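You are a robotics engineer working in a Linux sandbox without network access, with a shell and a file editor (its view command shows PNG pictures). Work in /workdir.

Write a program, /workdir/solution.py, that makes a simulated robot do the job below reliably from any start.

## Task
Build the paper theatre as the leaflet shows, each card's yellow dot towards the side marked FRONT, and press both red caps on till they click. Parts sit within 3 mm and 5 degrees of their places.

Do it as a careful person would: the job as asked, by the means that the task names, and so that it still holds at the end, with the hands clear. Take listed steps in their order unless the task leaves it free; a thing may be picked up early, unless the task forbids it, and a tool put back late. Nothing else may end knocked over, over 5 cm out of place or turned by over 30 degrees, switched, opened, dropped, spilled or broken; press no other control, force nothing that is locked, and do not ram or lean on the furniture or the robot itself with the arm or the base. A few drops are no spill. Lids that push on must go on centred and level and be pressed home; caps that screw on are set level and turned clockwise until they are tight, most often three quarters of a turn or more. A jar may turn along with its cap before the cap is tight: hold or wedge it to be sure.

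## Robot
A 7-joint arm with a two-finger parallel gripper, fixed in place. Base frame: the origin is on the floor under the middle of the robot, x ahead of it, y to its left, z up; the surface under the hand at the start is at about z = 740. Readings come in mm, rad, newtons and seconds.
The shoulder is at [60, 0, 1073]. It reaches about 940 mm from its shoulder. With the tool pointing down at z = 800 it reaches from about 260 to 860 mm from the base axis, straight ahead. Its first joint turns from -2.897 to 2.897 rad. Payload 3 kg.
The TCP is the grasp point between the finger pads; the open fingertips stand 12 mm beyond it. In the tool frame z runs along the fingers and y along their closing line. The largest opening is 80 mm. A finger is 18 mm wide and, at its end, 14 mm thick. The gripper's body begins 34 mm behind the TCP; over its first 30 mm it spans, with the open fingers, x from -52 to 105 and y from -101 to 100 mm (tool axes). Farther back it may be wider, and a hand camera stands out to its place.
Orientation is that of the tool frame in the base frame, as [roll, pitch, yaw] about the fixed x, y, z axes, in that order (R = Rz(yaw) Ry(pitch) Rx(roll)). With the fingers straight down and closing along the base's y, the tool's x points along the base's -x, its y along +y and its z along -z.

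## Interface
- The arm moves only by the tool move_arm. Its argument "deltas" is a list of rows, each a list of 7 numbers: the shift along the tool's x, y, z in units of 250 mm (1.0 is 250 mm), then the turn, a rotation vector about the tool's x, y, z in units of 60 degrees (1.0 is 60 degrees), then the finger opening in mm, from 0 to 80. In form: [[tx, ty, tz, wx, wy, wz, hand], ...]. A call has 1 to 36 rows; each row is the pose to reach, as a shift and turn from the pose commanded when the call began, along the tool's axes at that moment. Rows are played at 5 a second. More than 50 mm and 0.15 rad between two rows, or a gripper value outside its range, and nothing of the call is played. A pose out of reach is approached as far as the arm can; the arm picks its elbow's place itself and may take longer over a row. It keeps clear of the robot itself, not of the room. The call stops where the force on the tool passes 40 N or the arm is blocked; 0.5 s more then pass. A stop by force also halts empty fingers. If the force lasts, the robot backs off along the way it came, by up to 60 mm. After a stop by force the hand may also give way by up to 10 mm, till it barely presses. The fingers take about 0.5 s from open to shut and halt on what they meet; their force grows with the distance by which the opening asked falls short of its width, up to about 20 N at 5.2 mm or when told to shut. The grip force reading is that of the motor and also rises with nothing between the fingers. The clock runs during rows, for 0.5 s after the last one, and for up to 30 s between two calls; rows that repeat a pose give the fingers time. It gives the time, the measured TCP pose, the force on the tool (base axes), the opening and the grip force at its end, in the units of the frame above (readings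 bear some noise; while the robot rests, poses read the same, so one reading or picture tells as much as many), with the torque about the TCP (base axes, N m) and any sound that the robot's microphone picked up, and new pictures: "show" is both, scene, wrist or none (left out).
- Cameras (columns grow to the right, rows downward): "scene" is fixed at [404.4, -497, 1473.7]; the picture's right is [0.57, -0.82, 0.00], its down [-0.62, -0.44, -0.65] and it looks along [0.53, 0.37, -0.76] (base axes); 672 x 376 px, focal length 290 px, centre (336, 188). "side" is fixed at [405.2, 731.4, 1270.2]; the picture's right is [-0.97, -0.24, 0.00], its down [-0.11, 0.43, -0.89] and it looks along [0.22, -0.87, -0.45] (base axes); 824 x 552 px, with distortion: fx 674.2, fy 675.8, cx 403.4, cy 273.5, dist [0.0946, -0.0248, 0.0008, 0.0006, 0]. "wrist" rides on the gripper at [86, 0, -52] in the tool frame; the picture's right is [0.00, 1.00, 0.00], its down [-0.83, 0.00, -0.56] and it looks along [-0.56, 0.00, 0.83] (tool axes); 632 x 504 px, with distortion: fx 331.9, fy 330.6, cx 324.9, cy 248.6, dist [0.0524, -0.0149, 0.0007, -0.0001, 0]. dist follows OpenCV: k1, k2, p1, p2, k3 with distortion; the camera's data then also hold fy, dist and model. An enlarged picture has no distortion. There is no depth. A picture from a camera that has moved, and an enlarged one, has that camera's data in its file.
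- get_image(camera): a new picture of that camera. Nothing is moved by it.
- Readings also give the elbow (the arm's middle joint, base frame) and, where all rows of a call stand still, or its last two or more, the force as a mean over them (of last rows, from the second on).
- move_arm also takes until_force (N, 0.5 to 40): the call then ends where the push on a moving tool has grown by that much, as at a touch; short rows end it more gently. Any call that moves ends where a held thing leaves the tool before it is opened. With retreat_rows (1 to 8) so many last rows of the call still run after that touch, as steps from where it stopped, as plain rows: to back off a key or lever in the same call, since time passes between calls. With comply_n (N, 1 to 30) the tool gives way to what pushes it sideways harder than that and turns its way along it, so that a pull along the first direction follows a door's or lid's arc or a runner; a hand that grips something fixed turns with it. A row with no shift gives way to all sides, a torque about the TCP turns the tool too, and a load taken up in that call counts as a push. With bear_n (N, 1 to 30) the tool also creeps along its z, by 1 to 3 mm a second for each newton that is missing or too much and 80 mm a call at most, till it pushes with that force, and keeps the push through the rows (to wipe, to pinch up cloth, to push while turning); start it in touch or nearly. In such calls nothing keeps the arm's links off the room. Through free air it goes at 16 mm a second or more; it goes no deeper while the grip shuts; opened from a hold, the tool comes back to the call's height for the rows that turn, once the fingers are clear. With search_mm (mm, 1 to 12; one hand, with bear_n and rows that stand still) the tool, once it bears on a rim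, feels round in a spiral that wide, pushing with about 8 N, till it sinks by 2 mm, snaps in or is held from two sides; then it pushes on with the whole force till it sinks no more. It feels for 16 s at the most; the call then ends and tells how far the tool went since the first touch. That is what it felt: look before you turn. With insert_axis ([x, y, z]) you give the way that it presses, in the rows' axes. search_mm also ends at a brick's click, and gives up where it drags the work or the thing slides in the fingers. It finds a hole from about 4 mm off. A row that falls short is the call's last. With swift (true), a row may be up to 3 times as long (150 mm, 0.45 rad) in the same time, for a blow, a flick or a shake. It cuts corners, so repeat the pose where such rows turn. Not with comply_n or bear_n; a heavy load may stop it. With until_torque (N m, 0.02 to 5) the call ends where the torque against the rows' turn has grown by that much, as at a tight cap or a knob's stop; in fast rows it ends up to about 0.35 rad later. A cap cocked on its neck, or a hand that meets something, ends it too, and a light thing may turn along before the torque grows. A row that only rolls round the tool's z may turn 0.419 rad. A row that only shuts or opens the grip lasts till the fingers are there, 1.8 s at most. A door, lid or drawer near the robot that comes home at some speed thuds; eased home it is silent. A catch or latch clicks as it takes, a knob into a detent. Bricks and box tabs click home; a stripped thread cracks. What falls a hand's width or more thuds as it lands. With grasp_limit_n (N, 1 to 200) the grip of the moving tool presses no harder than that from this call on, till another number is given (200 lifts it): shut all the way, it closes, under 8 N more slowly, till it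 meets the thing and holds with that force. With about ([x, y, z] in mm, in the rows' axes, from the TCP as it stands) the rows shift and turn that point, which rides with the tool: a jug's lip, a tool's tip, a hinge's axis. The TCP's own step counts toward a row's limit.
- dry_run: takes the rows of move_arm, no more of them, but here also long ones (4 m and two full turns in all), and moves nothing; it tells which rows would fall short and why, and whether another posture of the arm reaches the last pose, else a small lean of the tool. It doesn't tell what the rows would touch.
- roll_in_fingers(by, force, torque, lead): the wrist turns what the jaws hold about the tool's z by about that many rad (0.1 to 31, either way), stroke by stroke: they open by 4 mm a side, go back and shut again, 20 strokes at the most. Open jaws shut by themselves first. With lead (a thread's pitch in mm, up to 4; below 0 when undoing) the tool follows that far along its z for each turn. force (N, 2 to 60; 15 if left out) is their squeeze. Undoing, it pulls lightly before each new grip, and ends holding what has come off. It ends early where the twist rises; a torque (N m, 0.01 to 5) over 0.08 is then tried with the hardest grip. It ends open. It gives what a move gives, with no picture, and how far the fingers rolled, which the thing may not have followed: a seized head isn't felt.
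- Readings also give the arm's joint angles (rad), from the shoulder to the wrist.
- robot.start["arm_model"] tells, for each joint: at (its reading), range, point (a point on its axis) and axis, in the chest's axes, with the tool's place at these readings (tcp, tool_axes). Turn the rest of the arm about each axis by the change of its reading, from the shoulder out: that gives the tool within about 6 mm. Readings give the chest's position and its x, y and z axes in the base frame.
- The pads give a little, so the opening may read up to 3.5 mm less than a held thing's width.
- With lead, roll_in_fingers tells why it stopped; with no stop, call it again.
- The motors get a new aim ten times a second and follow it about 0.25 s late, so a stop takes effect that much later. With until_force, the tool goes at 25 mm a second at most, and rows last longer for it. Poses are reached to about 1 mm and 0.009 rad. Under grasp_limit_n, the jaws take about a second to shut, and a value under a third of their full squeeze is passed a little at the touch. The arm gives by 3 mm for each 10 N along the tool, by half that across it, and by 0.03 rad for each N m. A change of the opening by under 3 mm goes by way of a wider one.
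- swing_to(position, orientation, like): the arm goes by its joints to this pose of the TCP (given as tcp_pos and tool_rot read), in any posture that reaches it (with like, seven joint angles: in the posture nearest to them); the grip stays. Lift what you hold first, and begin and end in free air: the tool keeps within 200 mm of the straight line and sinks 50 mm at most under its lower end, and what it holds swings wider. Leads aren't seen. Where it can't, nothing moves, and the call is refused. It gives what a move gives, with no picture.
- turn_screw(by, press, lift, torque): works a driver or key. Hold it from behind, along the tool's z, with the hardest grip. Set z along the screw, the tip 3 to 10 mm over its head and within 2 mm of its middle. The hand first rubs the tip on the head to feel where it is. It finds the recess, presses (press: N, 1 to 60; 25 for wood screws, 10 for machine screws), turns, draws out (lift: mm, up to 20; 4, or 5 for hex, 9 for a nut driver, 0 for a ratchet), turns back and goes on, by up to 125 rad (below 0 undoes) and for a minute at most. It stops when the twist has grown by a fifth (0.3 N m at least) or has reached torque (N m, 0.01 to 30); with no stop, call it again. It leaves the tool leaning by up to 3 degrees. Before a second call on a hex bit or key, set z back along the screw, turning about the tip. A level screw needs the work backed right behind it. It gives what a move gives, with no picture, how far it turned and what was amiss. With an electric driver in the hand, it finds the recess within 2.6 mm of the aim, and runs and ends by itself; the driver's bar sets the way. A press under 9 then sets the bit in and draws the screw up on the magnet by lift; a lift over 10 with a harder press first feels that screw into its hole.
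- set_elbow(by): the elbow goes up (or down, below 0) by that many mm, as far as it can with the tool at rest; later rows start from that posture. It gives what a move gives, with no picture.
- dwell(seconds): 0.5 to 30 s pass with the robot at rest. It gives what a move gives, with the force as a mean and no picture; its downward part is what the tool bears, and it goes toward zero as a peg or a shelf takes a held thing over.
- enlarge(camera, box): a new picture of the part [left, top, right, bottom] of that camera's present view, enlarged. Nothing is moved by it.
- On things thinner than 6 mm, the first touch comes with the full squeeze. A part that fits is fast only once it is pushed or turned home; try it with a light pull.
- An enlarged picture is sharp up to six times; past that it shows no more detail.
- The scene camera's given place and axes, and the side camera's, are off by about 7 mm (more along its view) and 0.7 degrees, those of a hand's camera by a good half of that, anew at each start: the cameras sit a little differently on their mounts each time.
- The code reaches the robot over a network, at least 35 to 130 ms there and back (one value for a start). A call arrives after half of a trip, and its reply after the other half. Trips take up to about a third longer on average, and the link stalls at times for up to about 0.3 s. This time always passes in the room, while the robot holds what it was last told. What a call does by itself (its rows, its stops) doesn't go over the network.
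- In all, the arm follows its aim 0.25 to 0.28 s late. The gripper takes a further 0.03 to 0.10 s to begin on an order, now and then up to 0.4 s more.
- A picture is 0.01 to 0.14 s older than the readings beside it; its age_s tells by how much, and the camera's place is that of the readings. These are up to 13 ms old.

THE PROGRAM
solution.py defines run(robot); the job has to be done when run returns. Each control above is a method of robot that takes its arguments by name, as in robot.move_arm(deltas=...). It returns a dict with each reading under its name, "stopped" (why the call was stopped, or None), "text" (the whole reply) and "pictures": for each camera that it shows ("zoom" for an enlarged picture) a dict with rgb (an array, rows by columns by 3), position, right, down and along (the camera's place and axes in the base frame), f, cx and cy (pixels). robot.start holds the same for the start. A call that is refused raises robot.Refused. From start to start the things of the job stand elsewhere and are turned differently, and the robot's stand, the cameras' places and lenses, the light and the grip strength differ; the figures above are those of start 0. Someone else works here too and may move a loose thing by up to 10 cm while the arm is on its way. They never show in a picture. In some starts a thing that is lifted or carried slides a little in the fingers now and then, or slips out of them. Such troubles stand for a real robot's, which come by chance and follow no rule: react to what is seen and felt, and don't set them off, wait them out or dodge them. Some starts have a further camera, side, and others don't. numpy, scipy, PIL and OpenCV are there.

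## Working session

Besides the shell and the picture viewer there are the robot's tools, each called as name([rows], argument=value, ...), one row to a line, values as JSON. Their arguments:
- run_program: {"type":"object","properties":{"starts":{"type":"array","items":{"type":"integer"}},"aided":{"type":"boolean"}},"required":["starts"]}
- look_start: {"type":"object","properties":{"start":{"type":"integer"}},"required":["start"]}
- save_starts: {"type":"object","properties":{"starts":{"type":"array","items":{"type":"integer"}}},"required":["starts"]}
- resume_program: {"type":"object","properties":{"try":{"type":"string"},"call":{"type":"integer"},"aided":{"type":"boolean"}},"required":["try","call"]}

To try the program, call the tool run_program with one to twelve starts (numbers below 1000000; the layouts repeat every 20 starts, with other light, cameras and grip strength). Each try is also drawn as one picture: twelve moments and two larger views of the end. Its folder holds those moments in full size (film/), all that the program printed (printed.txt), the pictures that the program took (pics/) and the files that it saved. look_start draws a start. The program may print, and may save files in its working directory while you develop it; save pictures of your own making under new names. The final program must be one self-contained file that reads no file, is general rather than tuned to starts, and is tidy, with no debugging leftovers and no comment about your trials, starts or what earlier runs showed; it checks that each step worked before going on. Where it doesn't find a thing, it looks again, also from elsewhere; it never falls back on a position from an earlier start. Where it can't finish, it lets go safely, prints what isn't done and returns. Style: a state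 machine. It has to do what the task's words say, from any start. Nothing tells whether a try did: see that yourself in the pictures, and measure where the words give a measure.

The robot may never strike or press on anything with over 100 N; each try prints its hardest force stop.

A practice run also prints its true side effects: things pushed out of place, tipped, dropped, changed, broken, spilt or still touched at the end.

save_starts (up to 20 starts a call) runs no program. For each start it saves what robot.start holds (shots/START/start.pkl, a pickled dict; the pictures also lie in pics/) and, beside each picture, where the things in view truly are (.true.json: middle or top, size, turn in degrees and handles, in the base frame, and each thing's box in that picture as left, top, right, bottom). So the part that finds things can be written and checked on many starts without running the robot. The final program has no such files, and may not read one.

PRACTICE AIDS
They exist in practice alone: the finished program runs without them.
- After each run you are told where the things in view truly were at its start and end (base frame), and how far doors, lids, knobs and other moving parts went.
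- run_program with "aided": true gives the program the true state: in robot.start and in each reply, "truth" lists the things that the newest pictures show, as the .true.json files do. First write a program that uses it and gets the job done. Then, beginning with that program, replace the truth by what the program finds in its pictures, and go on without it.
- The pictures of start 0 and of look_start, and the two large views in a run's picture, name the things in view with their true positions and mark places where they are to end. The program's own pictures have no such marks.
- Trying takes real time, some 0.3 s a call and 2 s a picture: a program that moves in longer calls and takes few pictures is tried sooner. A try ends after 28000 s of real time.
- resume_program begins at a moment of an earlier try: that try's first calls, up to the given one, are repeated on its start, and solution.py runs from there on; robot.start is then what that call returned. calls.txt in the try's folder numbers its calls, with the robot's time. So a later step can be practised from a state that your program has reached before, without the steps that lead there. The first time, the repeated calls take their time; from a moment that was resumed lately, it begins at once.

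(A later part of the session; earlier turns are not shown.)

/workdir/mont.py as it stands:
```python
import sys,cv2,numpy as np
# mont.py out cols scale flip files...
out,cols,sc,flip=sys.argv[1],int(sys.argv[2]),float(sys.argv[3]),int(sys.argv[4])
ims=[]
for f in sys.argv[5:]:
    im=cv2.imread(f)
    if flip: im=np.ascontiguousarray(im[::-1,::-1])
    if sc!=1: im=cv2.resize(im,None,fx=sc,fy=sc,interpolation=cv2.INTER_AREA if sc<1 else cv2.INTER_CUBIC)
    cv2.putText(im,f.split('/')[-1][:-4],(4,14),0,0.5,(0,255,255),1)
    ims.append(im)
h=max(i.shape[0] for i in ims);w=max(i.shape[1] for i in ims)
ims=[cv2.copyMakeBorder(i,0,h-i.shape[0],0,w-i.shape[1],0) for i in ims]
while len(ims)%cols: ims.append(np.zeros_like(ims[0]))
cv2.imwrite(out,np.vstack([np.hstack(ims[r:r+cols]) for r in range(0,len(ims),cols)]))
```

```bash
cd /workdir; ls runs/005_start0; grep -v zoom runs/005_start0/log.txt; grep zoom runs/005_start0/log.txt | head -5
```

```text
calls.txt
film
film.png
log.txt
pics
printed.txt
solution.py
views.pkl
go [ 600.  -30. 1050.] -> [599.4, -29.6, 1049.7] [-3.142, 0.0, -3.141] [-0.5, -0.3, 0.0] None
go [635.  -30.  994.8] -> [636.4, -31.0, 994.9] [-3.138, -0.347, 3.14] [0.0, -0.6, -0.5] None
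  dwell [636.4, -31.1, 994.8] [-3.138, -0.347, 3.14]
go [ 540.8  -30.  1000.5] -> [541.4, -30.8, 1000.6] [-3.138, 0.173, 3.14] [0.0, 1.0, 0.3] None
  dwell [541.5, -30.7, 1000.3] [-3.138, 0.171, 3.14]
go [628.  -23.  994.8] -> [629.0, -23.1, 995.9] [-3.14, -0.349, -1.571] [-0.6, 0.1, 0.0] None
  dwell [628.7, -23.2, 995.9] [-3.138, -0.347, -1.574]
go [ 628.  -117.2 1000.5] -> [627.0, -118.2, 1001.3] [-3.138, 0.175, -1.571] [-0.3, -1.3, -0.9] None
  dwell [627.2, -117.8, 1001.3] [-3.14, 0.175, -1.571]
go [ 540.4  -30.  1149. ] -> [540.4, -31.5, 1148.5] [-3.138, -0.175, 3.14] [0.8, -0.1, -0.2] None
  dwell [540.4, -31.5, 1148.7] [-3.138, -0.175, -3.138]
go [628.  -37.  994.8] -> [628.2, -37.8, 994.3] [-3.14, -0.351, 1.567] [-0.4, 0.0, 0.5] None
  dwell [628.3, -38.0, 994.8] [3.142, -0.351, 1.573]
go [ 628.    57.2 1000.5] -> [628.2, 56.3, 1000.9] [3.14, 0.178, 1.566] [0.4, 0.2, 0.5] None
  dwell [628.1, 56.5, 1000.7] [3.14, 0.176, 1.567]
go [ 628.  -30. 1000.] -> [627.9, -30.6, 998.5] [3.14, -0.002, 1.571] [0.6, -0.5, 0.5] None
  dwell [627.8, -30.5, 998.4] [3.14, -0.002, 1.571]
  dwell [627.8, -30.5, 998.4] [3.14, -0.002, 1.571]
  dwell [627.8, -30.5, 998.4] [3.14, -0.002, 1.571]
go [ 628.5  -30.  1000. ] -> [628.4, -29.7, 998.6] [3.14, -0.002, 1.571] [0.0, 0.0, -0.1] None
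go [ 629.  -30. 1000.] -> [628.6, -29.8, 999.5] [3.141, -0.002, 1.571] [-0.6, 1.7, -1.0] None
go [ 629.5  -30.  1000. ] -> [629.4, -29.4, 999.6] [3.14, -0.002, 1.571] [0.0, -0.4, -0.2] None
go [ 629.  -30. 1000.] -> [628.7, -30.0, 999.6] [3.14, -0.002, 1.571] [-0.4, 0.5, 1.0] None
go [ 628.5  -30.  1000. ] -> [628.7, -30.0, 999.6] [3.14, -0.002, 1.571] [-0.9, -1.4, 0.9] None
go [ 628.5  -29.5 1000. ] -> [627.8, -29.3, 999.2] [3.14, -0.002, 1.571] [-0.8, -0.5, 0.8] None
go [ 628.5  -29.  1000. ] -> [627.8, -29.4, 999.3] [3.14, -0.002, 1.571] [-0.6, -0.3, 0.5] None
go [ 628.5  -28.5 1000. ] -> [629.0, -28.8, 999.4] [3.14, -0.002, 1.571] [0.3, 0.1, -0.4] None
go [ 628.5  -29.  1000. ] -> [628.9, -28.9, 999.4] [3.14, -0.002, 1.571] [-1.1, 0.1, -0.5] None
go [ 628.5  -29.5 1000. ] -> [628.8, -28.9, 1000.6] [3.14, -0.002, 1.571] [-0.1, 0.2, -0.1] None
go [628.5 -29.5 990. ] -> [628.4, -30.4, 990.1] [3.14, -0.002, 1.571] [-0.5, -0.3, 0.9] None
go [628.5 -29.5 980. ] -> [629.1, -29.2, 979.0] [3.141, -0.002, 1.571] [-0.2, 0.0, -0.2] None
go [628.5 -29.5 950. ] -> [627.4, -28.5, 949.8] [3.14, -0.002, 1.571] [-0.7, 0.6, -0.1] None
go [ 628.5  -29.5 1000. ] -> [627.8, -29.8, 1000.2] [3.14, -0.002, 1.571] [0.2, 0.5, 0.2] None
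go [ 560.  -30. 1050.] -> [559.4, -29.9, 1050.9] [3.141, 0.003, -3.138] [-0.1, -0.6, 0.2] None
go [453.  200.  942.3] -> [452.4, 202.2, 942.0] [-3.138, 0.263, -3.14] [-0.3, 0.3, 0.9] None
  dwell [452.8, 201.9, 942.1] [-3.14, 0.262, -3.138]
go [539.  200.  988.6] -> [538.4, 199.2, 988.5] [-3.141, 0.084, -3.138] [1.2, -0.1, 0.1] None
  dwell [537.9, 199.1, 988.1] [-3.142, 0.087, -3.138]
go [ 560.  -30. 1050.] -> [560.1, -30.3, 1050.8] [-3.14, 0.002, -3.14] [0.0, -0.3, 0.3] None
go [ 453.  -260.   942.3] -> [453.5, -260.0, 944.1] [3.138, 0.262, -3.14] [0.1, 0.3, -0.6] None
  dwell [453.6, -259.8, 944.1] [3.14, 0.26, -3.14]
go [ 539.  -260.   988.6] -> [538.7, -260.8, 989.2] [-3.138, 0.084, 3.14] [0.2, -0.5, -0.2] None
  dwell [538.4, -261.0, 989.1] [-3.138, 0.087, 3.14]
go [ 714.6 -230.   928.2] -> [715.6, -230.9, 928.6] [-3.138, -0.262, 3.14] [1.1, 0.2, 0.7] None
  dwell [715.4, -230.7, 928.3] [-3.14, -0.258, 3.14]
go [ 686.8 -304.8  928. ] -> [685.3, -305.9, 928.4] [-3.138, 0.087, -2.093] [-0.2, -0.5, -0.5] None
  dwell [685.8, -305.9, 928.5] [-3.14, 0.087, -2.094]
go [ 660.  -30. 1050.] -> [659.6, -30.8, 1050.5] [-3.14, 0.002, 3.14] [-0.4, 0.4, 0.4] None
go [702.6 172.  928.2] -> [702.5, 171.4, 927.6] [-3.139, -0.26, 3.136] [0.6, 0.6, -0.4] None
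  dwell [702.1, 171.4, 928.0] [3.14, -0.258, 3.138]
go [718.  302.2 923.5] -> [717.7, 302.1, 923.0] [3.14, 0.26, 1.567] [-0.1, 0.4, -0.1] None
  dwell [717.7, 301.7, 923.0] [3.141, 0.26, 1.567]
  zoom c0 [ 572.6  -30.3 1073.4] ['stopped', 'text', '4.59 times; it has an f, cx and cy of its own']
  zoom c0 [ 572.6  -30.3 1073.4] ['stopped', 'text', '4.59 times; it has an f, cx and cy of its own']
  zoom c0 [ 572.6  -30.3 1073.4] ['stopped', 'text', '4.59 times; it has an f, cx and cy of its own']
  zoom c0 [ 572.6  -30.3 1073.4] ['stopped', 'text', '4.59 times; it has an f, cx and cy of its own']
  zoom c1 [ 447.7  -29.7 1037. ] ['stopped', 'text', '1.95 times; it has an f, cx and cy of its own']
```

```bash
cd /workdir; cp runs/005_start0/views.pkl views0.pkl; cat > vis.py <<'E'
import numpy as np, cv2, pickle
from scipy.spatial.transform import Rotation as Rot
from scipy.optimize import least_squares
def T(R=np.eye(3),t=(0,0,0)):
    M=np.eye(4); M[:3,:3]=R; M[:3,3]=t; return M
def X(v): return T(Rot.from_rotvec(v[3:6]).as_matrix(),v[:3])
def ap(M,P): return np.asarray(P,float)@M[:3,:3].T+M[:3,3]
inv=np.linalg.inv
class View:
    def __init__(s,p):
        s.rgb=p['rgb']; s.tag=p.get('tag')
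        R=np.array([p['right'],p['down'],p['along']],float).T
        u,_,v=np.linalg.svd(R); s.T=T(u@v,p['position'])
        s.f=p['f']; s.fy=p.get('fy',p['f']); s.cx=p['cx']; s.cy=p['cy']; s.dist=p.get('dist')
        s.p=p
    def pix(s,Q):
        x=Q[...,0]/Q[...,2]; y=Q[...,1]/Q[...,2]
        if s.dist is not None:
            k1,k2,p1,p2,k3=s.dist; r=x*x+y*y; g=1+r*(k1+r*(k2+r*k3))
            x,y=x*g+2*p1*x*y+p2*(r+2*x*x), y*g+p1*(r+2*y*y)+2*p2*x*y
        return np.stack([s.f*x+s.cx,s.fy*y+s.cy],-1)
    def norm(s,uv):
        uv=np.asarray(uv,float).reshape(-1,1,2)
        K=np.array([[s.f,0,s.cx],[0,s.fy,s.cy],[0,0,1]])
        return cv2.undistortPoints(uv,K,np.zeros(5) if s.dist is None else np.array(s.dist,float)).reshape(-1,2)
    def proj(s,P,D=np.eye(4)): return s.pix(ap(inv(s.T@D),P))
E
cat > t3.py <<'E'
from vis import *
V=[View(p) for p in pickle.load(open('views0.pkl','rb'))]
for i,v in enumerate(V): print(i,v.tag,v.f,v.fy,v.cx,v.cy,v.dist is not None,v.p['age_s'],end=' | ')
import os; os.makedirs('v0',exist_ok=True)
for i,v in enumerate(V): cv2.imwrite(f'v0/{i:02d}_{v.tag}.png',v.rgb[:,:,::-1])
E
python3 t3.py; python3 mont.py pics/m.png 6 0.5 1 $(ls v0/*.png | head -30)
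```

```text
0 c0 331.9 330.6 324.9 248.6 True 0.105 | 1 c0 1523.3 1523.3 628.4 502.4 False 0.119 | 2 c0 1524.5 1524.5 628.6 -1.5 False 0.122 | 3 c0 1523.3 1523.3 2.5 502.4 False 0.102 | 4 c0 1524.5 1524.5 2.3 -1.5 False 0.096 | 5 c1 331.9 330.6 324.9 248.6 True 0.113 | 6 c1 646.3 646.3 315.7 251.5 False 0.116 | 7 c2 331.9 330.6 324.9 248.6 True 0.109 | 8 c2 1523.3 1523.3 628.4 502.4 False 0.112 | 9 c2 1524.5 1524.5 628.6 -1.5 False 0.115 | 10 c2 1523.3 1523.3 2.5 502.4 False 0.096 | 11 c2 1524.5 1524.5 2.3 -1.5 False 0.099 | 12 c3 331.9 330.6 324.9 248.6 True 0.099 | 13 c3 646.3 646.3 315.7 251.5 False 0.093 | 14 c4 331.9 330.6 324.9 248.6 True 0.095 | 15 c4 561.2 561.2 315.7 251.7 False 0.098 | 16 c5 331.9 330.6 324.9 248.6 True 0.124 | 17 c5 1523.3 1523.3 628.4 502.4 False 0.094 | 18 c5 1524.5 1524.5 628.6 -1.5 False 0.108 | 19 c5 1523.3 1523.3 2.5 502.4 False 0.121 | 20 c5 1524.5 1524.5 2.3 -1.5 False 0.114 | 21 c6 331.9 330.6 324.9 248.6 True 0.105 | 22 c6 646.3 646.3 315.7 251.5 False 0.118 | 23 l0 331.9 330.6 324.9 248.6 True 0.096 | 24 l0 1523.3 1523.3 628.4 502.4 False 0.109 | 25 l0 1524.5 1524.5 628.6 -1.5 False 0.123 | 26 l0 1523.3 1523.3 2.5 502.4 False 0.103 | 27 l0 1524.5 1524.5 2.3 -1.5 False 0.116 | 28 l1 331.9 330.6 324.9 248.6 True 0.106 | 29 l1 1523.3 1523.3 628.4 502.4 False 0.109 | 30 l1 1524.5 1524.5 628.6 -1.5 False 0.123 | 31 l1 1523.3 1523.3 2.5 502.4 False 0.103 | 32 l1 1524.5 1524.5 2.3 -1.5 False 0.116 | 33 r0 331.9 330.6 324.9 248.6 True 0.12 | 34 r0 1523.3 1523.3 628.4 502.4 False 0.1 | 35 r0 1524.5 1524.5 628.6 -1.5 False 0.113 | 36 r0 1523.3 1523.3 2.5 502.4 False 0.116 | 37 r0 1524.5 1524.5 2.3 -1.5 False 0.097 | 38 r1 331.9 330.6 324.9 248.6 True 0.12 | 39 r1 1523.3 1523.3 628.4 502.4 False 0.123 | 40 r1 1524.5 1524.5 628.6 -1.5 False 0.103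 | 41 r1 1523.3 1523.3 2.5 502.4 False 0.117 | 42 r1 1524.5 1524.5 2.3 -1.5 False 0.12 | 43 f0 331.9 330.6 324.9 248.6 True 0.11 | 44 f0 762.2 762.2 315.7 251.3 False 0.124 | 45 f1 331.9 330.6 324.9 248.6 True 0.115 | 46 f1 762.2 762.2 315.7 251.3 False 0.095 | 47 k0 331.9 330.6 324.9 248.6 True 0.092 | 48 k0 1391.8 1391.8 315.6 250.5 False 0.116 | 49 k1 331.9 330.6 324.9 248.6 True 0.108 | 50 k1 1391.8 1391.8 315.6 250.5 False 0.122 | 
```

View /workdir/pics/m.png

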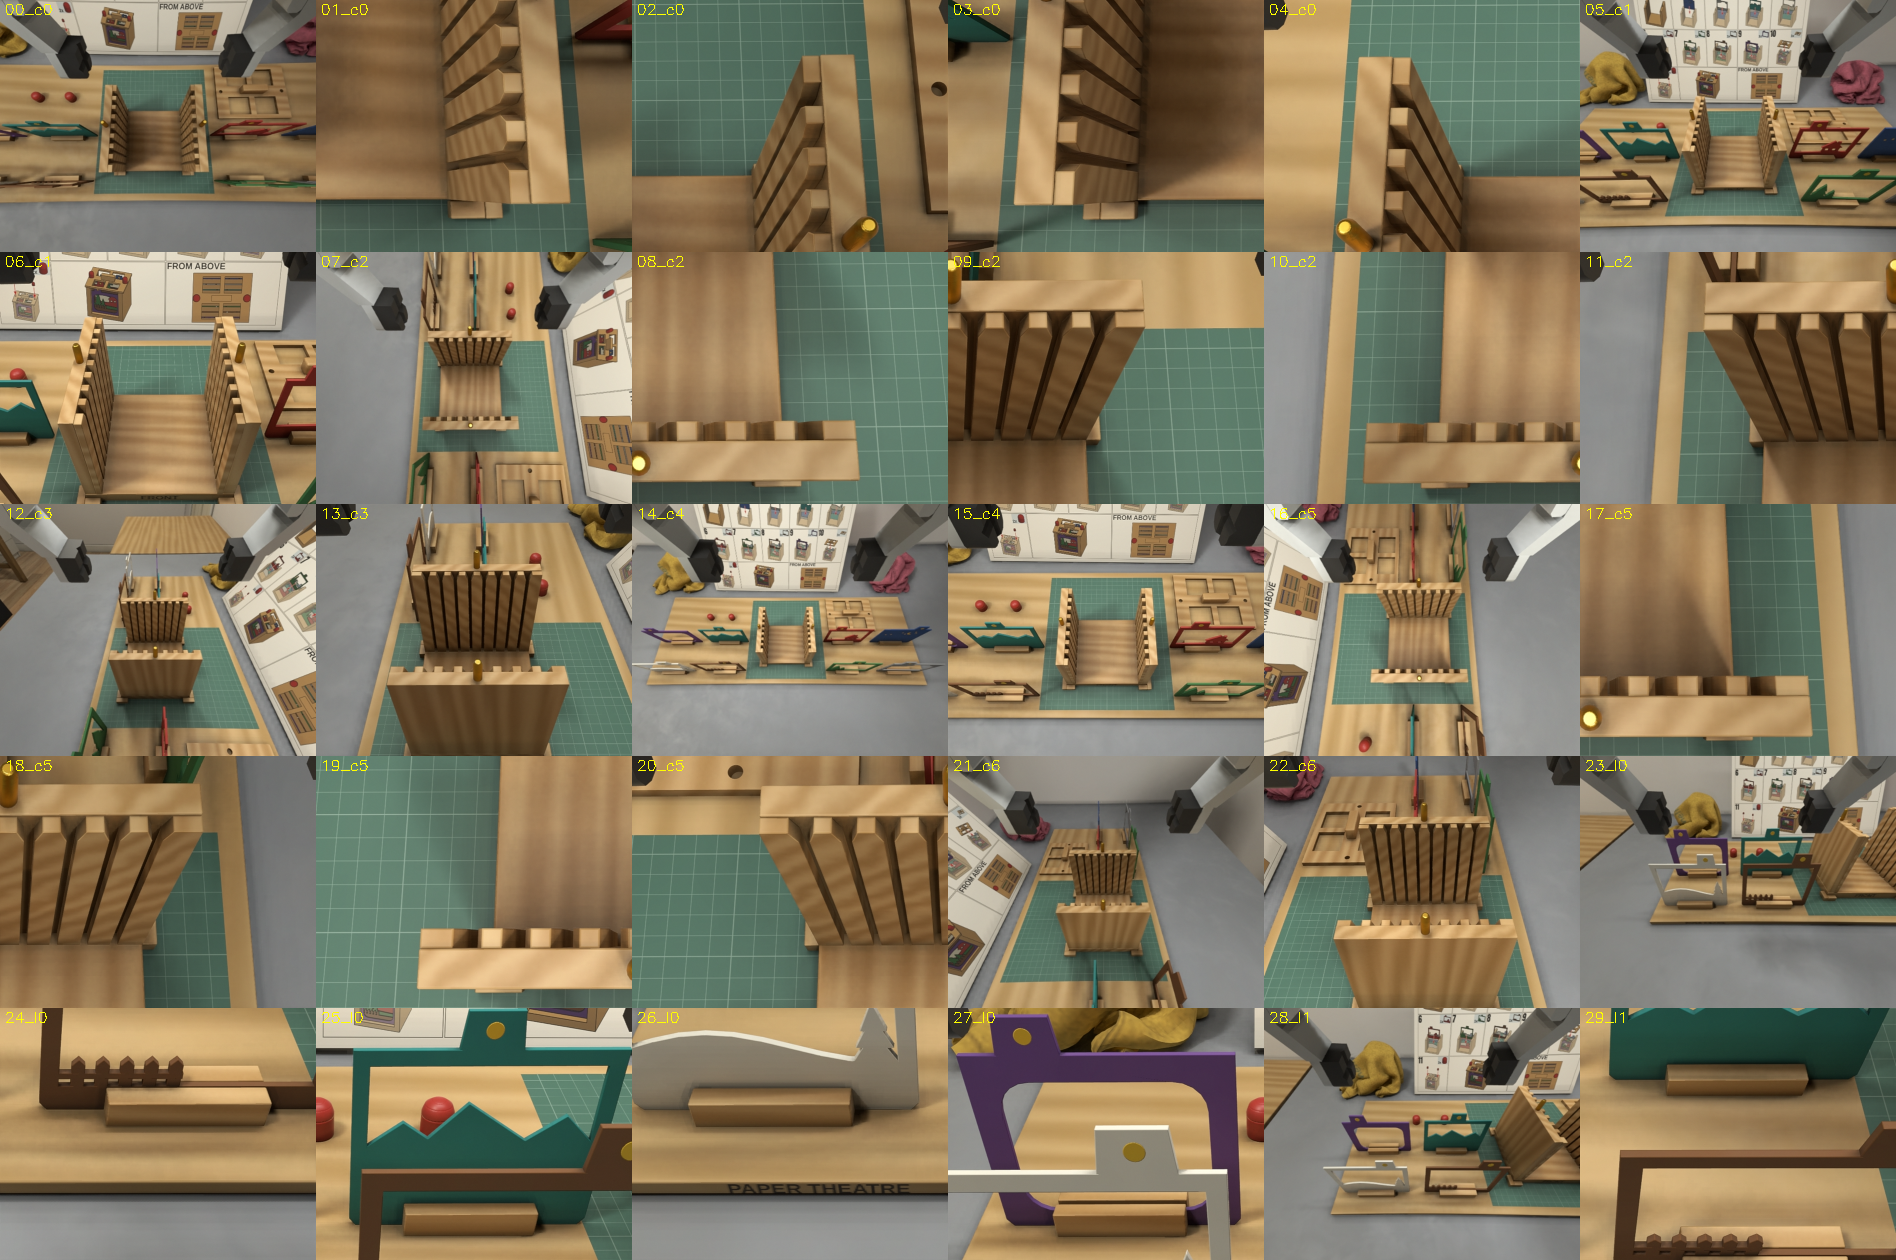

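```bash
cd /workdir; cat >> vis.py <<'E'
def rect(views,O,a,b,ra,rb,s,D=np.eye(4),grid=10):
    A,B=np.meshgrid(np.arange(ra[0],ra[1],1/s),np.arange(rb[0],rb[1],1/s))
    P=np.array(O,float)+A[...,None]*np.array(a)+B[...,None]*np.array(b)
    out=np.zeros(A.shape+(3,),np.uint8)
    for v in views:
        uv=v.proj(P,D).astype(np.float32); h,w=v.rgb.shape[:2]
        m=(uv[...,0]>=0)&(uv[...,0]<=w-1)&(uv[...,1]>=0)&(uv[...,1]<=h-1)
        im=cv2.remap(v.rgb,uv[...,0],uv[...,1],cv2.INTER_CUBIC); out[m]=im[m]
    out=np.ascontiguousarray(out[:,:,::-1])
    if grid:
        for x in range(int(np.ceil(ra[0]/grid))*grid,int(ra[1]),grid):
            X_=int(round((x-ra[0])*s)); out[::4,X_]=(0,255,255); cv2.putText(out,str(x),(X_+2,12),0,0.4,(0,255,255),1)
        for y in range(int(np.ceil(rb[0]/grid))*grid,int(rb[1]),grid):
            Y_=int(round((y-rb[0])*s)); out[Y_,::4]=(0,255,255); cv2.putText(out,str(y),(2,Y_+12),0,0.4,(0,255,255),1)
    return out
E
cat > t4.py <<'E'
from vis import *
V=[View(p) for p in pickle.load(open('views0.pkl','rb'))]
a=rect([V[14],V[15]],[628,-30,749],[0,1,0],[1,0,0],(-390,390),(-130,190),2,grid=50)
b=rect([V[7]],[628,-30,749],[0,1,0],[1,0,0],(-195,195),(-130,190),2,grid=50)
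c=rect([V[16]],[628,-30,749],[0,1,0],[1,0,0],(-195,195),(-130,190),2,grid=50)
cv2.imwrite('pics/m.png',np.vstack([a,np.hstack([b,c])]))
E
python3 t4.py
```

```text
(no output)
```

View /workdir/pics/m.png

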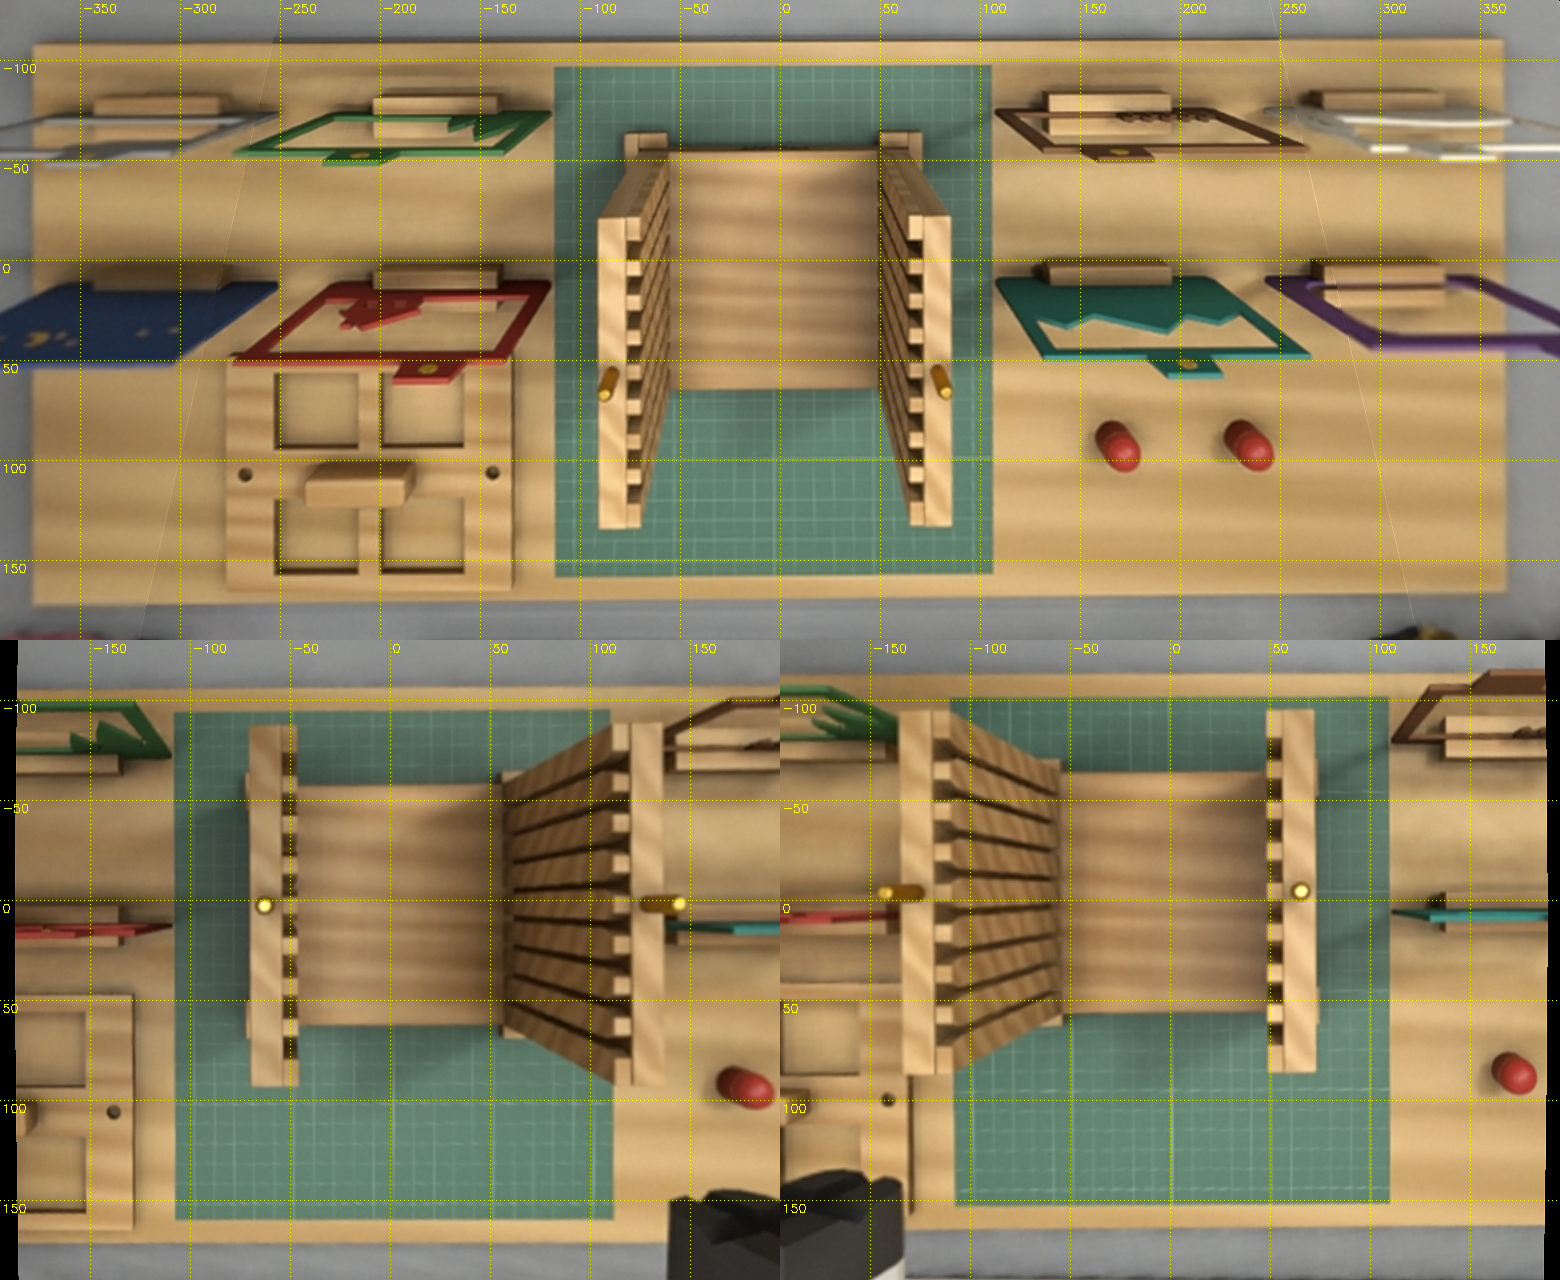

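```bash
cd /workdir; cat >> vis.py <<'E'

# ---- edge tracking
def hidden(P,C,boxes):
    """P: Nx3 world points, C camera centre, boxes: list of (T, lo, hi)"""
    out=np.zeros(len(P),bool)
    for M,lo,hi in boxes:
        Mi=inv(M); p=ap(Mi,P); c=ap(Mi,C); d=c-p
        d=np.where(np.abs(d)<1e-9,1e-9,d)
        t0=(np.array(lo)-p)/d; t1=(np.array(hi)-p)/d
        a=np.minimum(t0,t1).max(1); b=np.maximum(t0,t1).min(1)
        L=np.linalg.norm(d,axis=1)
        out|=(b>np.maximum(a,0)+0.6/L)&(a<1)
    return out
def profiles(v,uv,n,r,along=2.0):
    s=np.arange(-r-4,r+5,1.0); t=np.stack([-n[:,1],n[:,0]],1)
    im=v.rgb.astype(np.float32); acc=0
    for k in (-1,-.5,0,.5,1):
        G=(uv+k*along*t)[:,None,:]+s[None,:,None]*n[:,None,:]
        acc=acc+cv2.remap(im,G[...,0].astype(np.float32),G[...,1].astype(np.float32),cv2.INTER_LINEAR,borderMode=cv2.BORDER_REPLICATE)
    return acc/5
def search(v,uv,n,r,W,thr):
    """n points outwards. W: Nx3 weights on log rgb, inside minus outside must exceed thr"""
    pr=profiles(v,uv,n,r); lg=np.log(pr+6)
    m=pr.shape[1]; i=np.arange(4,m-4)
    g=np.linalg.norm(pr[:,2:]-pr[:,:-2],axis=2); g=np.pad(g,((0,0),(1,1)))
    g=cv2.GaussianBlur(g,(5,1),0.8,sigmaY=0.01)
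    con=(((lg[:,i-2]+lg[:,i-3])-(lg[:,i+2]+lg[:,i+3]))/2*W[:,None,:]).sum(2)
    pk=(g[:,i]>=g[:,i-1])&(g[:,i]>g[:,i+1])&(con>thr[:,None])&(g[:,i]>4)
    off=i-(r+4)
    sc=np.where(pk,np.minimum(con/thr[:,None],4)*np.sqrt(g[:,i])*np.exp(-0.5*(off/(0.8*r))**2),0)
    j=sc.argmax(1); k=np.arange(len(uv)); ok=sc[k,j]>0; J=i[j]
    a,b,c=g[k,J-1],g[k,J],g[k,J+1]
    d=off[j]+0.5*(a-c)/np.minimum(a-2*b+c,-1e-6)
    return d,ok
E
cat > cal1.py <<'E'
from vis import *
import sys
V=[View(p) for p in pickle.load(open('views0.pkl','rb'))]
use=[v for v in V if v.tag[0]=='c' and (v.dist is None or v.tag in('c0','c2','c5','c4'))]
dims=dict(H=116.,wo=66.,wi=56.,ti=50.,L=58.,tw=3.,pitch=13.,end=49.,m0=-98.,m1=158.,mw=110.,b0=-110.,b1=170.,bw=370.,fl=10.)
GRN=[1,-1,0];TAB=[1,0,-1];LUM=[1/3,1/3,1/3]
def edges(d):
    E=[] # body,a,b,outward,W,thr,step
    H=d['H']
    def e(body,a,b,o,W,thr,step=4): E.append((body,a,b,o,W,thr,step))
    for s in (1,-1):
        e(0,(d['m0'],s*d['mw'],0),(d['m1'],s*d['mw'],0),(0,-s,0),GRN,.2,8)
        e(0,(d['b0'],s*d['bw'],0),(d['b1'],s*d['bw'],0),(0,s,0),TAB,.2,8)
        e(1,(-d['L'],s*d['wo'],H),(d['L'],s*d['wo'],H),(0,s,0),GRN,.2,3)
        e(1,(-d['L'],s*d['wo'],H),(d['L'],s*d['wo'],H),(0,s,0),LUM,.2,3)
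        for q in (1,-1):
            e(1,(q*d['L'],s*d['ti'],H),(q*d['L'],s*d['wo'],H),(q,0,0),GRN,.2,2)
            e(1,(q*d['L'],s*d['ti'],H),(q*d['L'],s*d['wo'],H),(q,0,0),LUM,.2,2)
            e(1,(q*d['L'],s*d['ti'],H-5),(q*d['L'],s*d['ti'],15),(q,0,0),GRN,.2,6)
            e(1,(q*d['end'],s*d['ti'],H),(q*d['end'],s*d['wi'],H),(-q,0,0),LUM,.15,1.5)
        for k in range(-3,4):
            u=k*d['pitch']
            for q in (1,-1): e(1,(u+q*d['tw'],s*d['ti'],H),(u+q*d['tw'],s*d['wi'],H),(q,0,0),LUM,.15,1.5)
            e(1,(u-d['tw'],s*d['ti'],H),(u+d['tw'],s*d['ti'],H),(0,-s,0),LUM,.15,1.5)
        for k in range(8):
            u=(k-3.5)*d['pitch']
            e(1,(u-3,s*d['wi'],H),(u+3,s*d['wi'],H),(0,-s,0),LUM,.15,1.5)
    for q in (1,-1): e(1,(q*d['L'],-48,d['fl']),(q*d['L'],48,d['fl']),(q,0,0),GRN,.2,5)
    e(0,(d['m0'],-d['mw'],0),(d['m0'],d['mw'],0),(1,0,0),GRN,.2,8)
    e(0,(d['m1'],-d['mw'],0),(d['m1'],d['mw'],0),(-1,0,0),GRN,.2,8)
    e(0,(d['b1'],-d['bw'],0),(d['b1'],d['bw'],0),(1,0,0),TAB,.2,12)
    return E
E0=edges(dims); idx=[];fr=[]
for i,e in enumerate(E0):
    L=np.linalg.norm(np.subtract(e[2],e[1])); n=max(1,int((L-1.5)/e[6]))
    for k in range(n): idx.append(i); fr.append((0.75+(k+.5)*(L-1.5)/n)/L)
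idx=np.array(idx);fr=np.array(fr)[:,None]
body=np.array([e[0] for e in E0])[idx]; O=np.array([e[3] for e in E0],float)[idx]; W=np.array([e[4] for e in E0],float)[idx]; TH=np.array([e[5] for e in E0])[idx]
Dv=np.array([np.subtract(e[2],e[1]) for e in E0],float)[idx]; Dv/=np.linalg.norm(Dv,axis=1)[:,None]
names=[k for k in dims if k not in('L',)]
tags=sorted({v.tag for v in use})
def unpack(x):
    D=X(x[:6]); B=[X([x[6],x[7],x[8],0,0,x[9]]),None]; B[1]=B[0]@X([x[10],x[11],0,0,0,x[12]])
    d=dict(dims); 
    for i,k in enumerate(names): d[k]=dims[k]+x[13+i]
    J={t:X(x[13+len(names)+6*i:][:6]) for i,t in enumerate(tags)}
    return D,B,d,J,x[-3:]
def pts(B,d):
    E=edges(d); a=np.array([e[1] for e in E],float)[idx]; b=np.array([e[2] for e in E],float)[idx]
    P=a+(b-a)*fr
    return np.where(body[:,None]==0,ap(B[0],P),ap(B[1],P))
def pj(v,P,D,J,K):
    Q=ap(inv(v.T@D@J[v.tag]),P); Q=Q*np.array([1+K[0],1+K[0]+K[1],1]); return v.pix(Q)
x=np.zeros(13+len(names)+6*len(tags)+3); x[6:9]=628,-30,749
for it,(rmm,dsig,jit) in enumerate([(6,1,.01),(4,3,.01),(2.5,3,.01),(1.5,3,.01),(1,3,.3),(.7,3,.3),(.7,3,.3)]):
    D,B,d,J,K=unpack(x); P=pts(B,d); obs=[]
    boxes=[(B[1],(-58,d['wi'],0),(58,d['wo'],d['H'])),(B[1],(-58,-d['wo'],0),(58,-d['wi'],d['H'])),(B[1],(-58,d['ti'],0),(58,d['wo'],d['H']-3)),(B[1],(-58,-d['wo'],0),(58,-d['ti'],d['H']-3)),(B[1],(-58,-60,0),(58,60,d['fl']))]
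    for v in use:
        uv=pj(v,P,D,J,K); C=(v.T@D)[:3,3]; z=np.linalg.norm(P-C,axis=1)
        t=pj(v,P+Dv*.1,D,J,K)-uv; t/=np.linalg.norm(t,axis=1)[:,None]; n=np.stack([t[:,1],-t[:,0]],1)
        o=pj(v,P+O*.1,D,J,K)-uv; n*=np.sign((n*o).sum(1))[:,None]
        m=(uv>6).all(1)&(uv[:,0]<626)&(uv[:,1]<498)&~hidden(P,C,boxes)&(ap(inv(v.T),P)[:,2]>20)
        if it==0: m&=(W[:,2]<=0)
        k=np.flatnonzero(m); r=max(2,int(rmm*v.f/np.median(z[k])))
        dd,ok=search(v,uv[k],n[k],r,W[k],TH[k]); k=k[ok]
        obs.append((v,k,n[k],(uv[k]*n[k]).sum(1)+dd[ok],z[k]/v.f))
    def res(x,raw=False):
        D,B,d,J,K=unpack(x); P=pts(B,d)
        r=[((pj(v,P[k],D,J,K)*n).sum(1)-c)*s for v,k,n,c,s in obs]
        if raw: return r
        r=np.concatenate(r); sc=rmm/4; r=np.sign(r)*sc*np.sqrt(np.log1p((r/sc)**2))/0.3
        nj=len(tags)
        return np.concatenate([r,x[:3]/5,x[3:6]/.01,x[10:13]/[.5,.5,.005],x[13:13+len(names)]/dsig,x[13+len(names):-3]/np.tile([jit]*3+[jit/300]*3,nj),x[-3:]/.01])
    x=least_squares(res,x,x_scale='jac',max_nfev=12).x
    r=res(x,True); D,B,d,J,K=unpack(x)
    print(it,len(np.concatenate(r)),'med',np.median(np.abs(np.concatenate(r))).round(3),'he',x[:3].round(2),np.degrees(x[3:6]).round(2),'board',x[6:9].round(2),np.degrees(x[9]).round(2),x[10:13].round(3),'K',K.round(4))
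print({k:round(float(v),2) for k,v in d.items()})
for i,t in enumerate(tags): j=x[13+len(names)+6*i:][:6]; print(t,j[:3].round(2),(j[3:]*1000).round(2))
pickle.dump((D,B,d),open('cal1.pkl','wb'))
P=pts(B,d); ims=[]
for (v,k,n,c,s),rr in zip(obs,r):
    im=np.ascontiguousarray(v.rgb[:,:,::-1])
    for p,e in zip(pj(v,P[k],D,J,K),rr): cv2.circle(im,tuple(np.round(p*8).astype(int)),10,(0,255,0) if abs(e)<.25 else (0,0,255),-1,cv2.LINE_AA,3)
    ims.append(im)
cv2.imwrite('pics/m.png',np.vstack([np.hstack([ims[i] for i in r]) for r in ([1,2,5],[8,9,11])]))
E
time python3 cal1.py
```

```text
0 2438 med 0.163 he [ 0.33  1.08 -2.43] [0.2  0.43 0.27] board [627.06 -29.21 749.88] 0.07 [ 0.283 -0.02   0.001] K [ 0.0035 -0.0005  0.    ]
1 5385 med 0.15 he [ 0.28  0.99 -2.89] [0.16 0.43 0.27] board [627.34 -29.21 750.19] 0.07 [ 0.036 -0.012  0.   ] K [0.0025 0.0003 0.    ]
2 5330 med 0.142 he [ 0.3   0.98 -2.82] [0.16 0.43 0.28] board [627.34 -29.21 750.12] 0.06 [ 0.036 -0.005  0.   ] K [0.0017 0.0002 0.    ]
3 5309 med 0.14 he [ 0.32  0.93 -2.75] [0.16 0.42 0.27] board [627.34 -29.22 750.13] 0.07 [0.04  0.007 0.   ] K [0.0014 0.0002 0.    ]
4 5290 med 0.101 he [ 0.2   1.5  -2.92] [0.25 0.44 0.27] board [627.68 -29.35 749.16] 0.08 [0.008 0.065 0.   ] K [ 0.0007 -0.0003  0.    ]
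5 5273 med 0.098 he [ 0.19  1.51 -2.91] [0.25 0.44 0.26] board [627.64 -29.36 749.15] 0.08 [0.01  0.066 0.   ] K [ 0.0005 -0.0003  0.    ]
6 5274 med 0.098 he [ 0.19  1.5  -2.9 ] [0.25 0.44 0.26] board [627.63 -29.36 749.15] 0.08 [0.01  0.065 0.   ] K [ 0.0005 -0.0003  0.    ]
{'H': 119.53, 'wo': 66.16, 'wi': 55.81, 'ti': 50.48, 'L': 58.0, 'tw': 2.79, 'pitch': 12.99, 'end': 49.18, 'm0': -98.16, 'm1': 158.01, 'mw': 110.15, 'b0': -110.0, 'b1': 169.54, 'bw': 370.1, 'fl': 13.3}
c0 [ 0.09  0.08 -0.01] [-0.63 -0.37 -0.11]
c1 [-0.06  0.49 -0.05] [ 0.15 -0.12 -0.52]
c2 [ 0.08 -0.13  0.09] [ 0.74 -1.01 -0.4 ]
c3 [ 0.17 -0.44  0.14] [ 0.31 -0.64 -1.46]
c4 [ 0.11  0.48 -0.52] [-0.19 -0.47  0.01]
c5 [-0.06 -0.14  0.15] [0.36 1.81 1.01]
c6 [-0.31 -0.33  0.21] [-0.7   0.87  1.52]
real	0m5.373s
user	0m9.913s
sys	0m0.108s
```

View /workdir/pics/m.png

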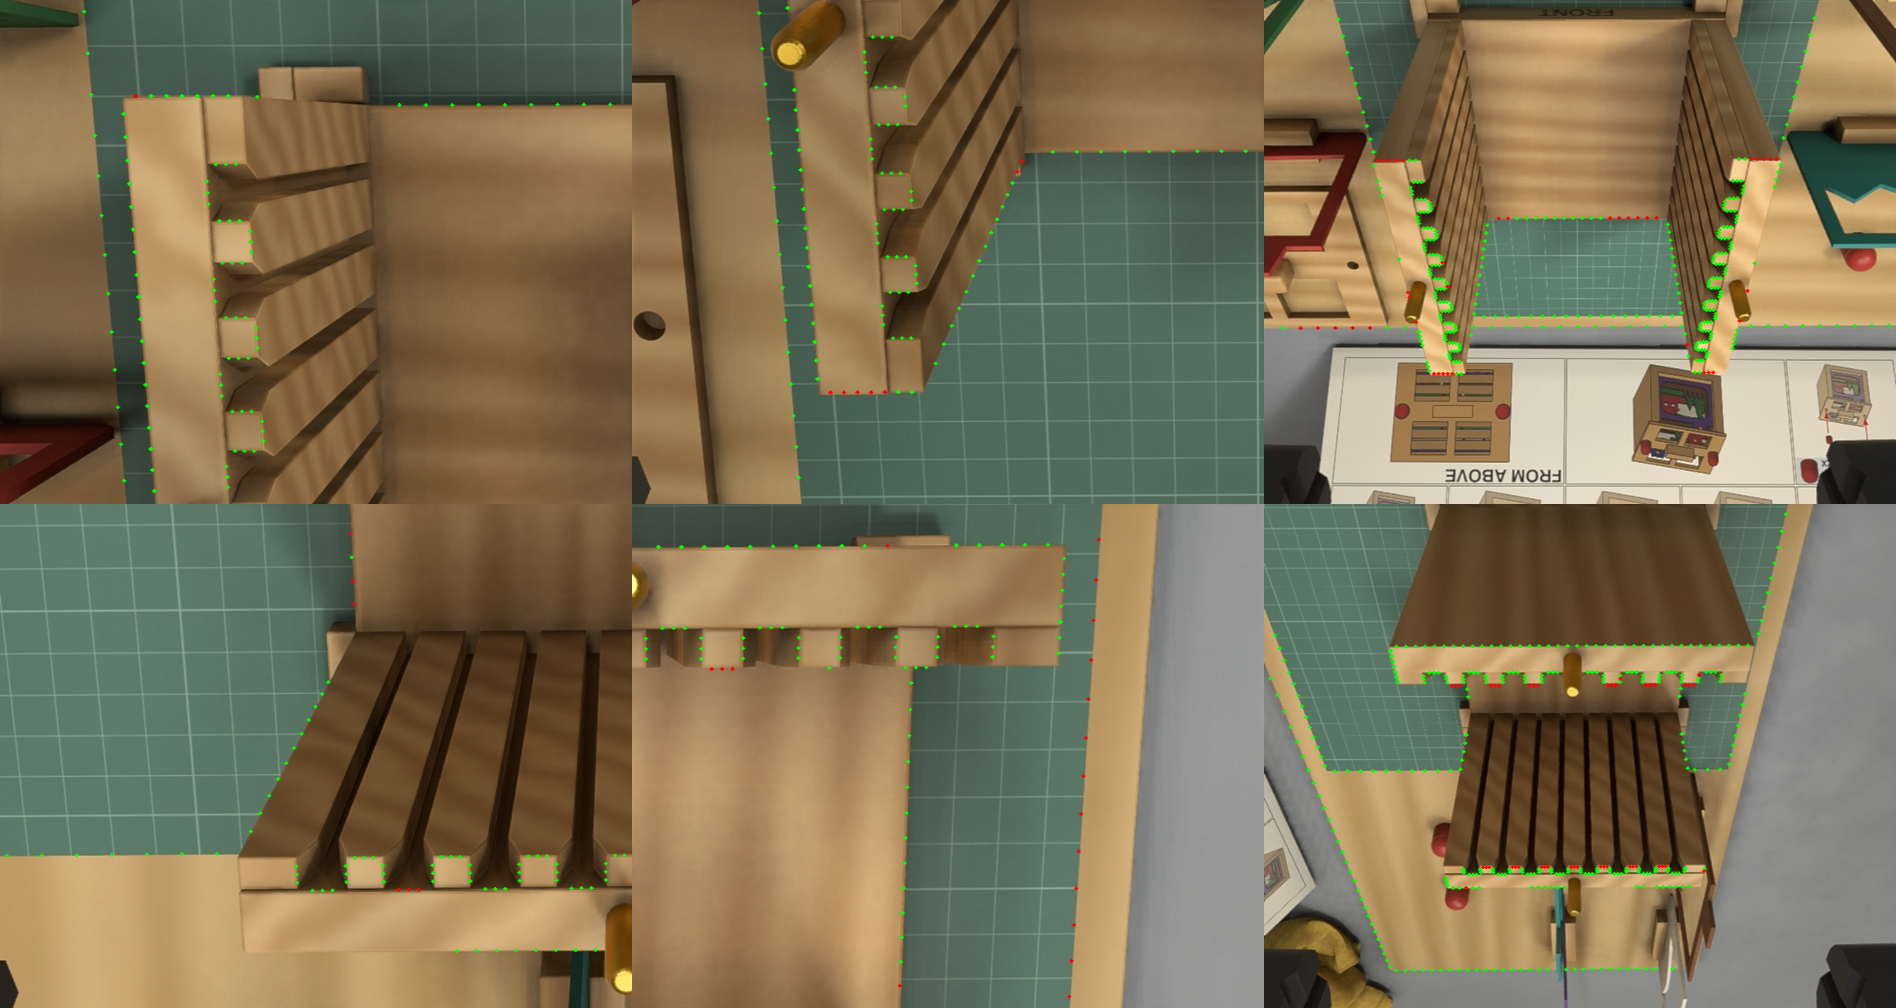

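```bash
cd /workdir; python3 - <<'E'
s=open('cal1.py').read()
s=s.replace("dims=dict(H=116.,","dims=dict(H=119.5,Hw=120.,Lt=58.,Lf=58.,").replace("fl=10.","fl=13.").replace("ti=50.,","ti=50.5,")
s=s.replace("e(1,(-d['L'],s*d['wo'],H),(d['L'],s*d['wo'],H)","e(1,(-d['L'],s*d['wo'],d['Hw']),(d['L'],s*d['wo'],d['Hw'])")
s=s.replace("(q*d['L'],s*d['ti'],H),(q*d['L'],s*d['wo'],H)","(q*d['L'],s*d['wi'],d['Hw']),(q*d['L'],s*d['wo'],d['Hw'])")
s=s.replace("(q*d['L'],s*d['ti'],H-5),(q*d['L'],s*d['ti'],15)","(q*d['Lt'],s*d['ti'],H-5),(q*d['Lt'],s*d['ti'],15)")
s=s.replace("(u-3,s*d['wi'],H),(u+3,s*d['wi'],H)","(u-3,s*d['wi'],d['Hw']),(u+3,s*d['wi'],d['Hw'])")
s=s.replace("(q*d['L'],-48,d['fl']),(q*d['L'],48,d['fl'])","(q*d['Lf'],-48,d['fl']),(q*d['Lf'],48,d['fl'])")
s=s.replace("names=[k for k in dims if k not in('L',)]","names=[k for k in dims if k not in('pitch',)]")
s=s.replace("return v.pix(Q)","return v.pix(Q)+K[2]*100")
open('cal1.py','w').write(s)
E
python3 cal1.py | tail -11
cat > t5.py <<'E'
from vis import *
V=[View(p) for p in pickle.load(open('views0.pkl','rb'))]
D,B,d=pickle.load(open('cal1.pkl','rb'))
for v in V: v.cx-=.5; v.cy-=.5
g=lambda t:[v for v in V if v.tag==t]
rows=[]
for tag,u,vs in (('l1',9,(300,165)),('r1',9,(-165,-300)),('l0',-76,(300,165)),('r0',-76,(-165,-300))):
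    for vv in vs:
        rows.append(rect(g(tag),[628+u,-30+vv,749+110],[0,-1,0],[0,0,-1],(-62,62),(0,115),4,D))
cv2.imwrite('pics/m.png',np.vstack([np.hstack(rows[:4]),np.hstack(rows[4:])]))
E
python3 t5.py
```

```text
4 4780 med 0.063 he [ 0.28  1.45 -2.94] [0.22 0.39 0.3 ] board [627.89 -29.34 750.2 ] 0.04 [0.031 0.06  0.   ] K [ 0.0023  0.0001 -0.0035]
5 4774 med 0.058 he [ 0.28  1.46 -2.94] [0.23 0.39 0.3 ] board [627.88 -29.34 750.15] 0.05 [0.03  0.058 0.   ] K [ 0.0021 -0.     -0.0035]
6 4774 med 0.058 he [ 0.28  1.46 -2.94] [0.23 0.39 0.3 ] board [627.88 -29.34 750.14] 0.05 [0.03  0.057 0.   ] K [ 0.0021 -0.     -0.0035]
{'H': 118.29, 'Hw': 119.13, 'Lt': 57.9, 'Lf': 57.65, 'wo': 65.93, 'wi': 55.62, 'ti': 50.48, 'L': 57.88, 'tw': 2.79, 'pitch': 13.0, 'end': 49.21, 'm0': -97.74, 'm1': 157.51, 'mw': 109.69, 'b0': -110.01, 'b1': 169.0, 'bw': 368.74, 'fl': 13.4}
c0 [ 0.    0.15 -0.1 ] [-0.67  0.04 -0.05]
c1 [-0.05 -0.04 -0.12] [-1.55 -0.1  -0.46]
c2 [-0.05  0.07 -0.04] [ 1.78 -1.71 -0.46]
c3 [ 0.01 -0.13  0.23] [ 0.6  -1.07 -1.37]
c4 [ 0.05  0.03 -0.25] [-0.94 -0.38  0.13]
c5 [ 0.15 -0.03 -0.01] [1.19 2.03 0.85]
c6 [-0.12 -0.04  0.28] [-0.37  1.25  1.42]
```

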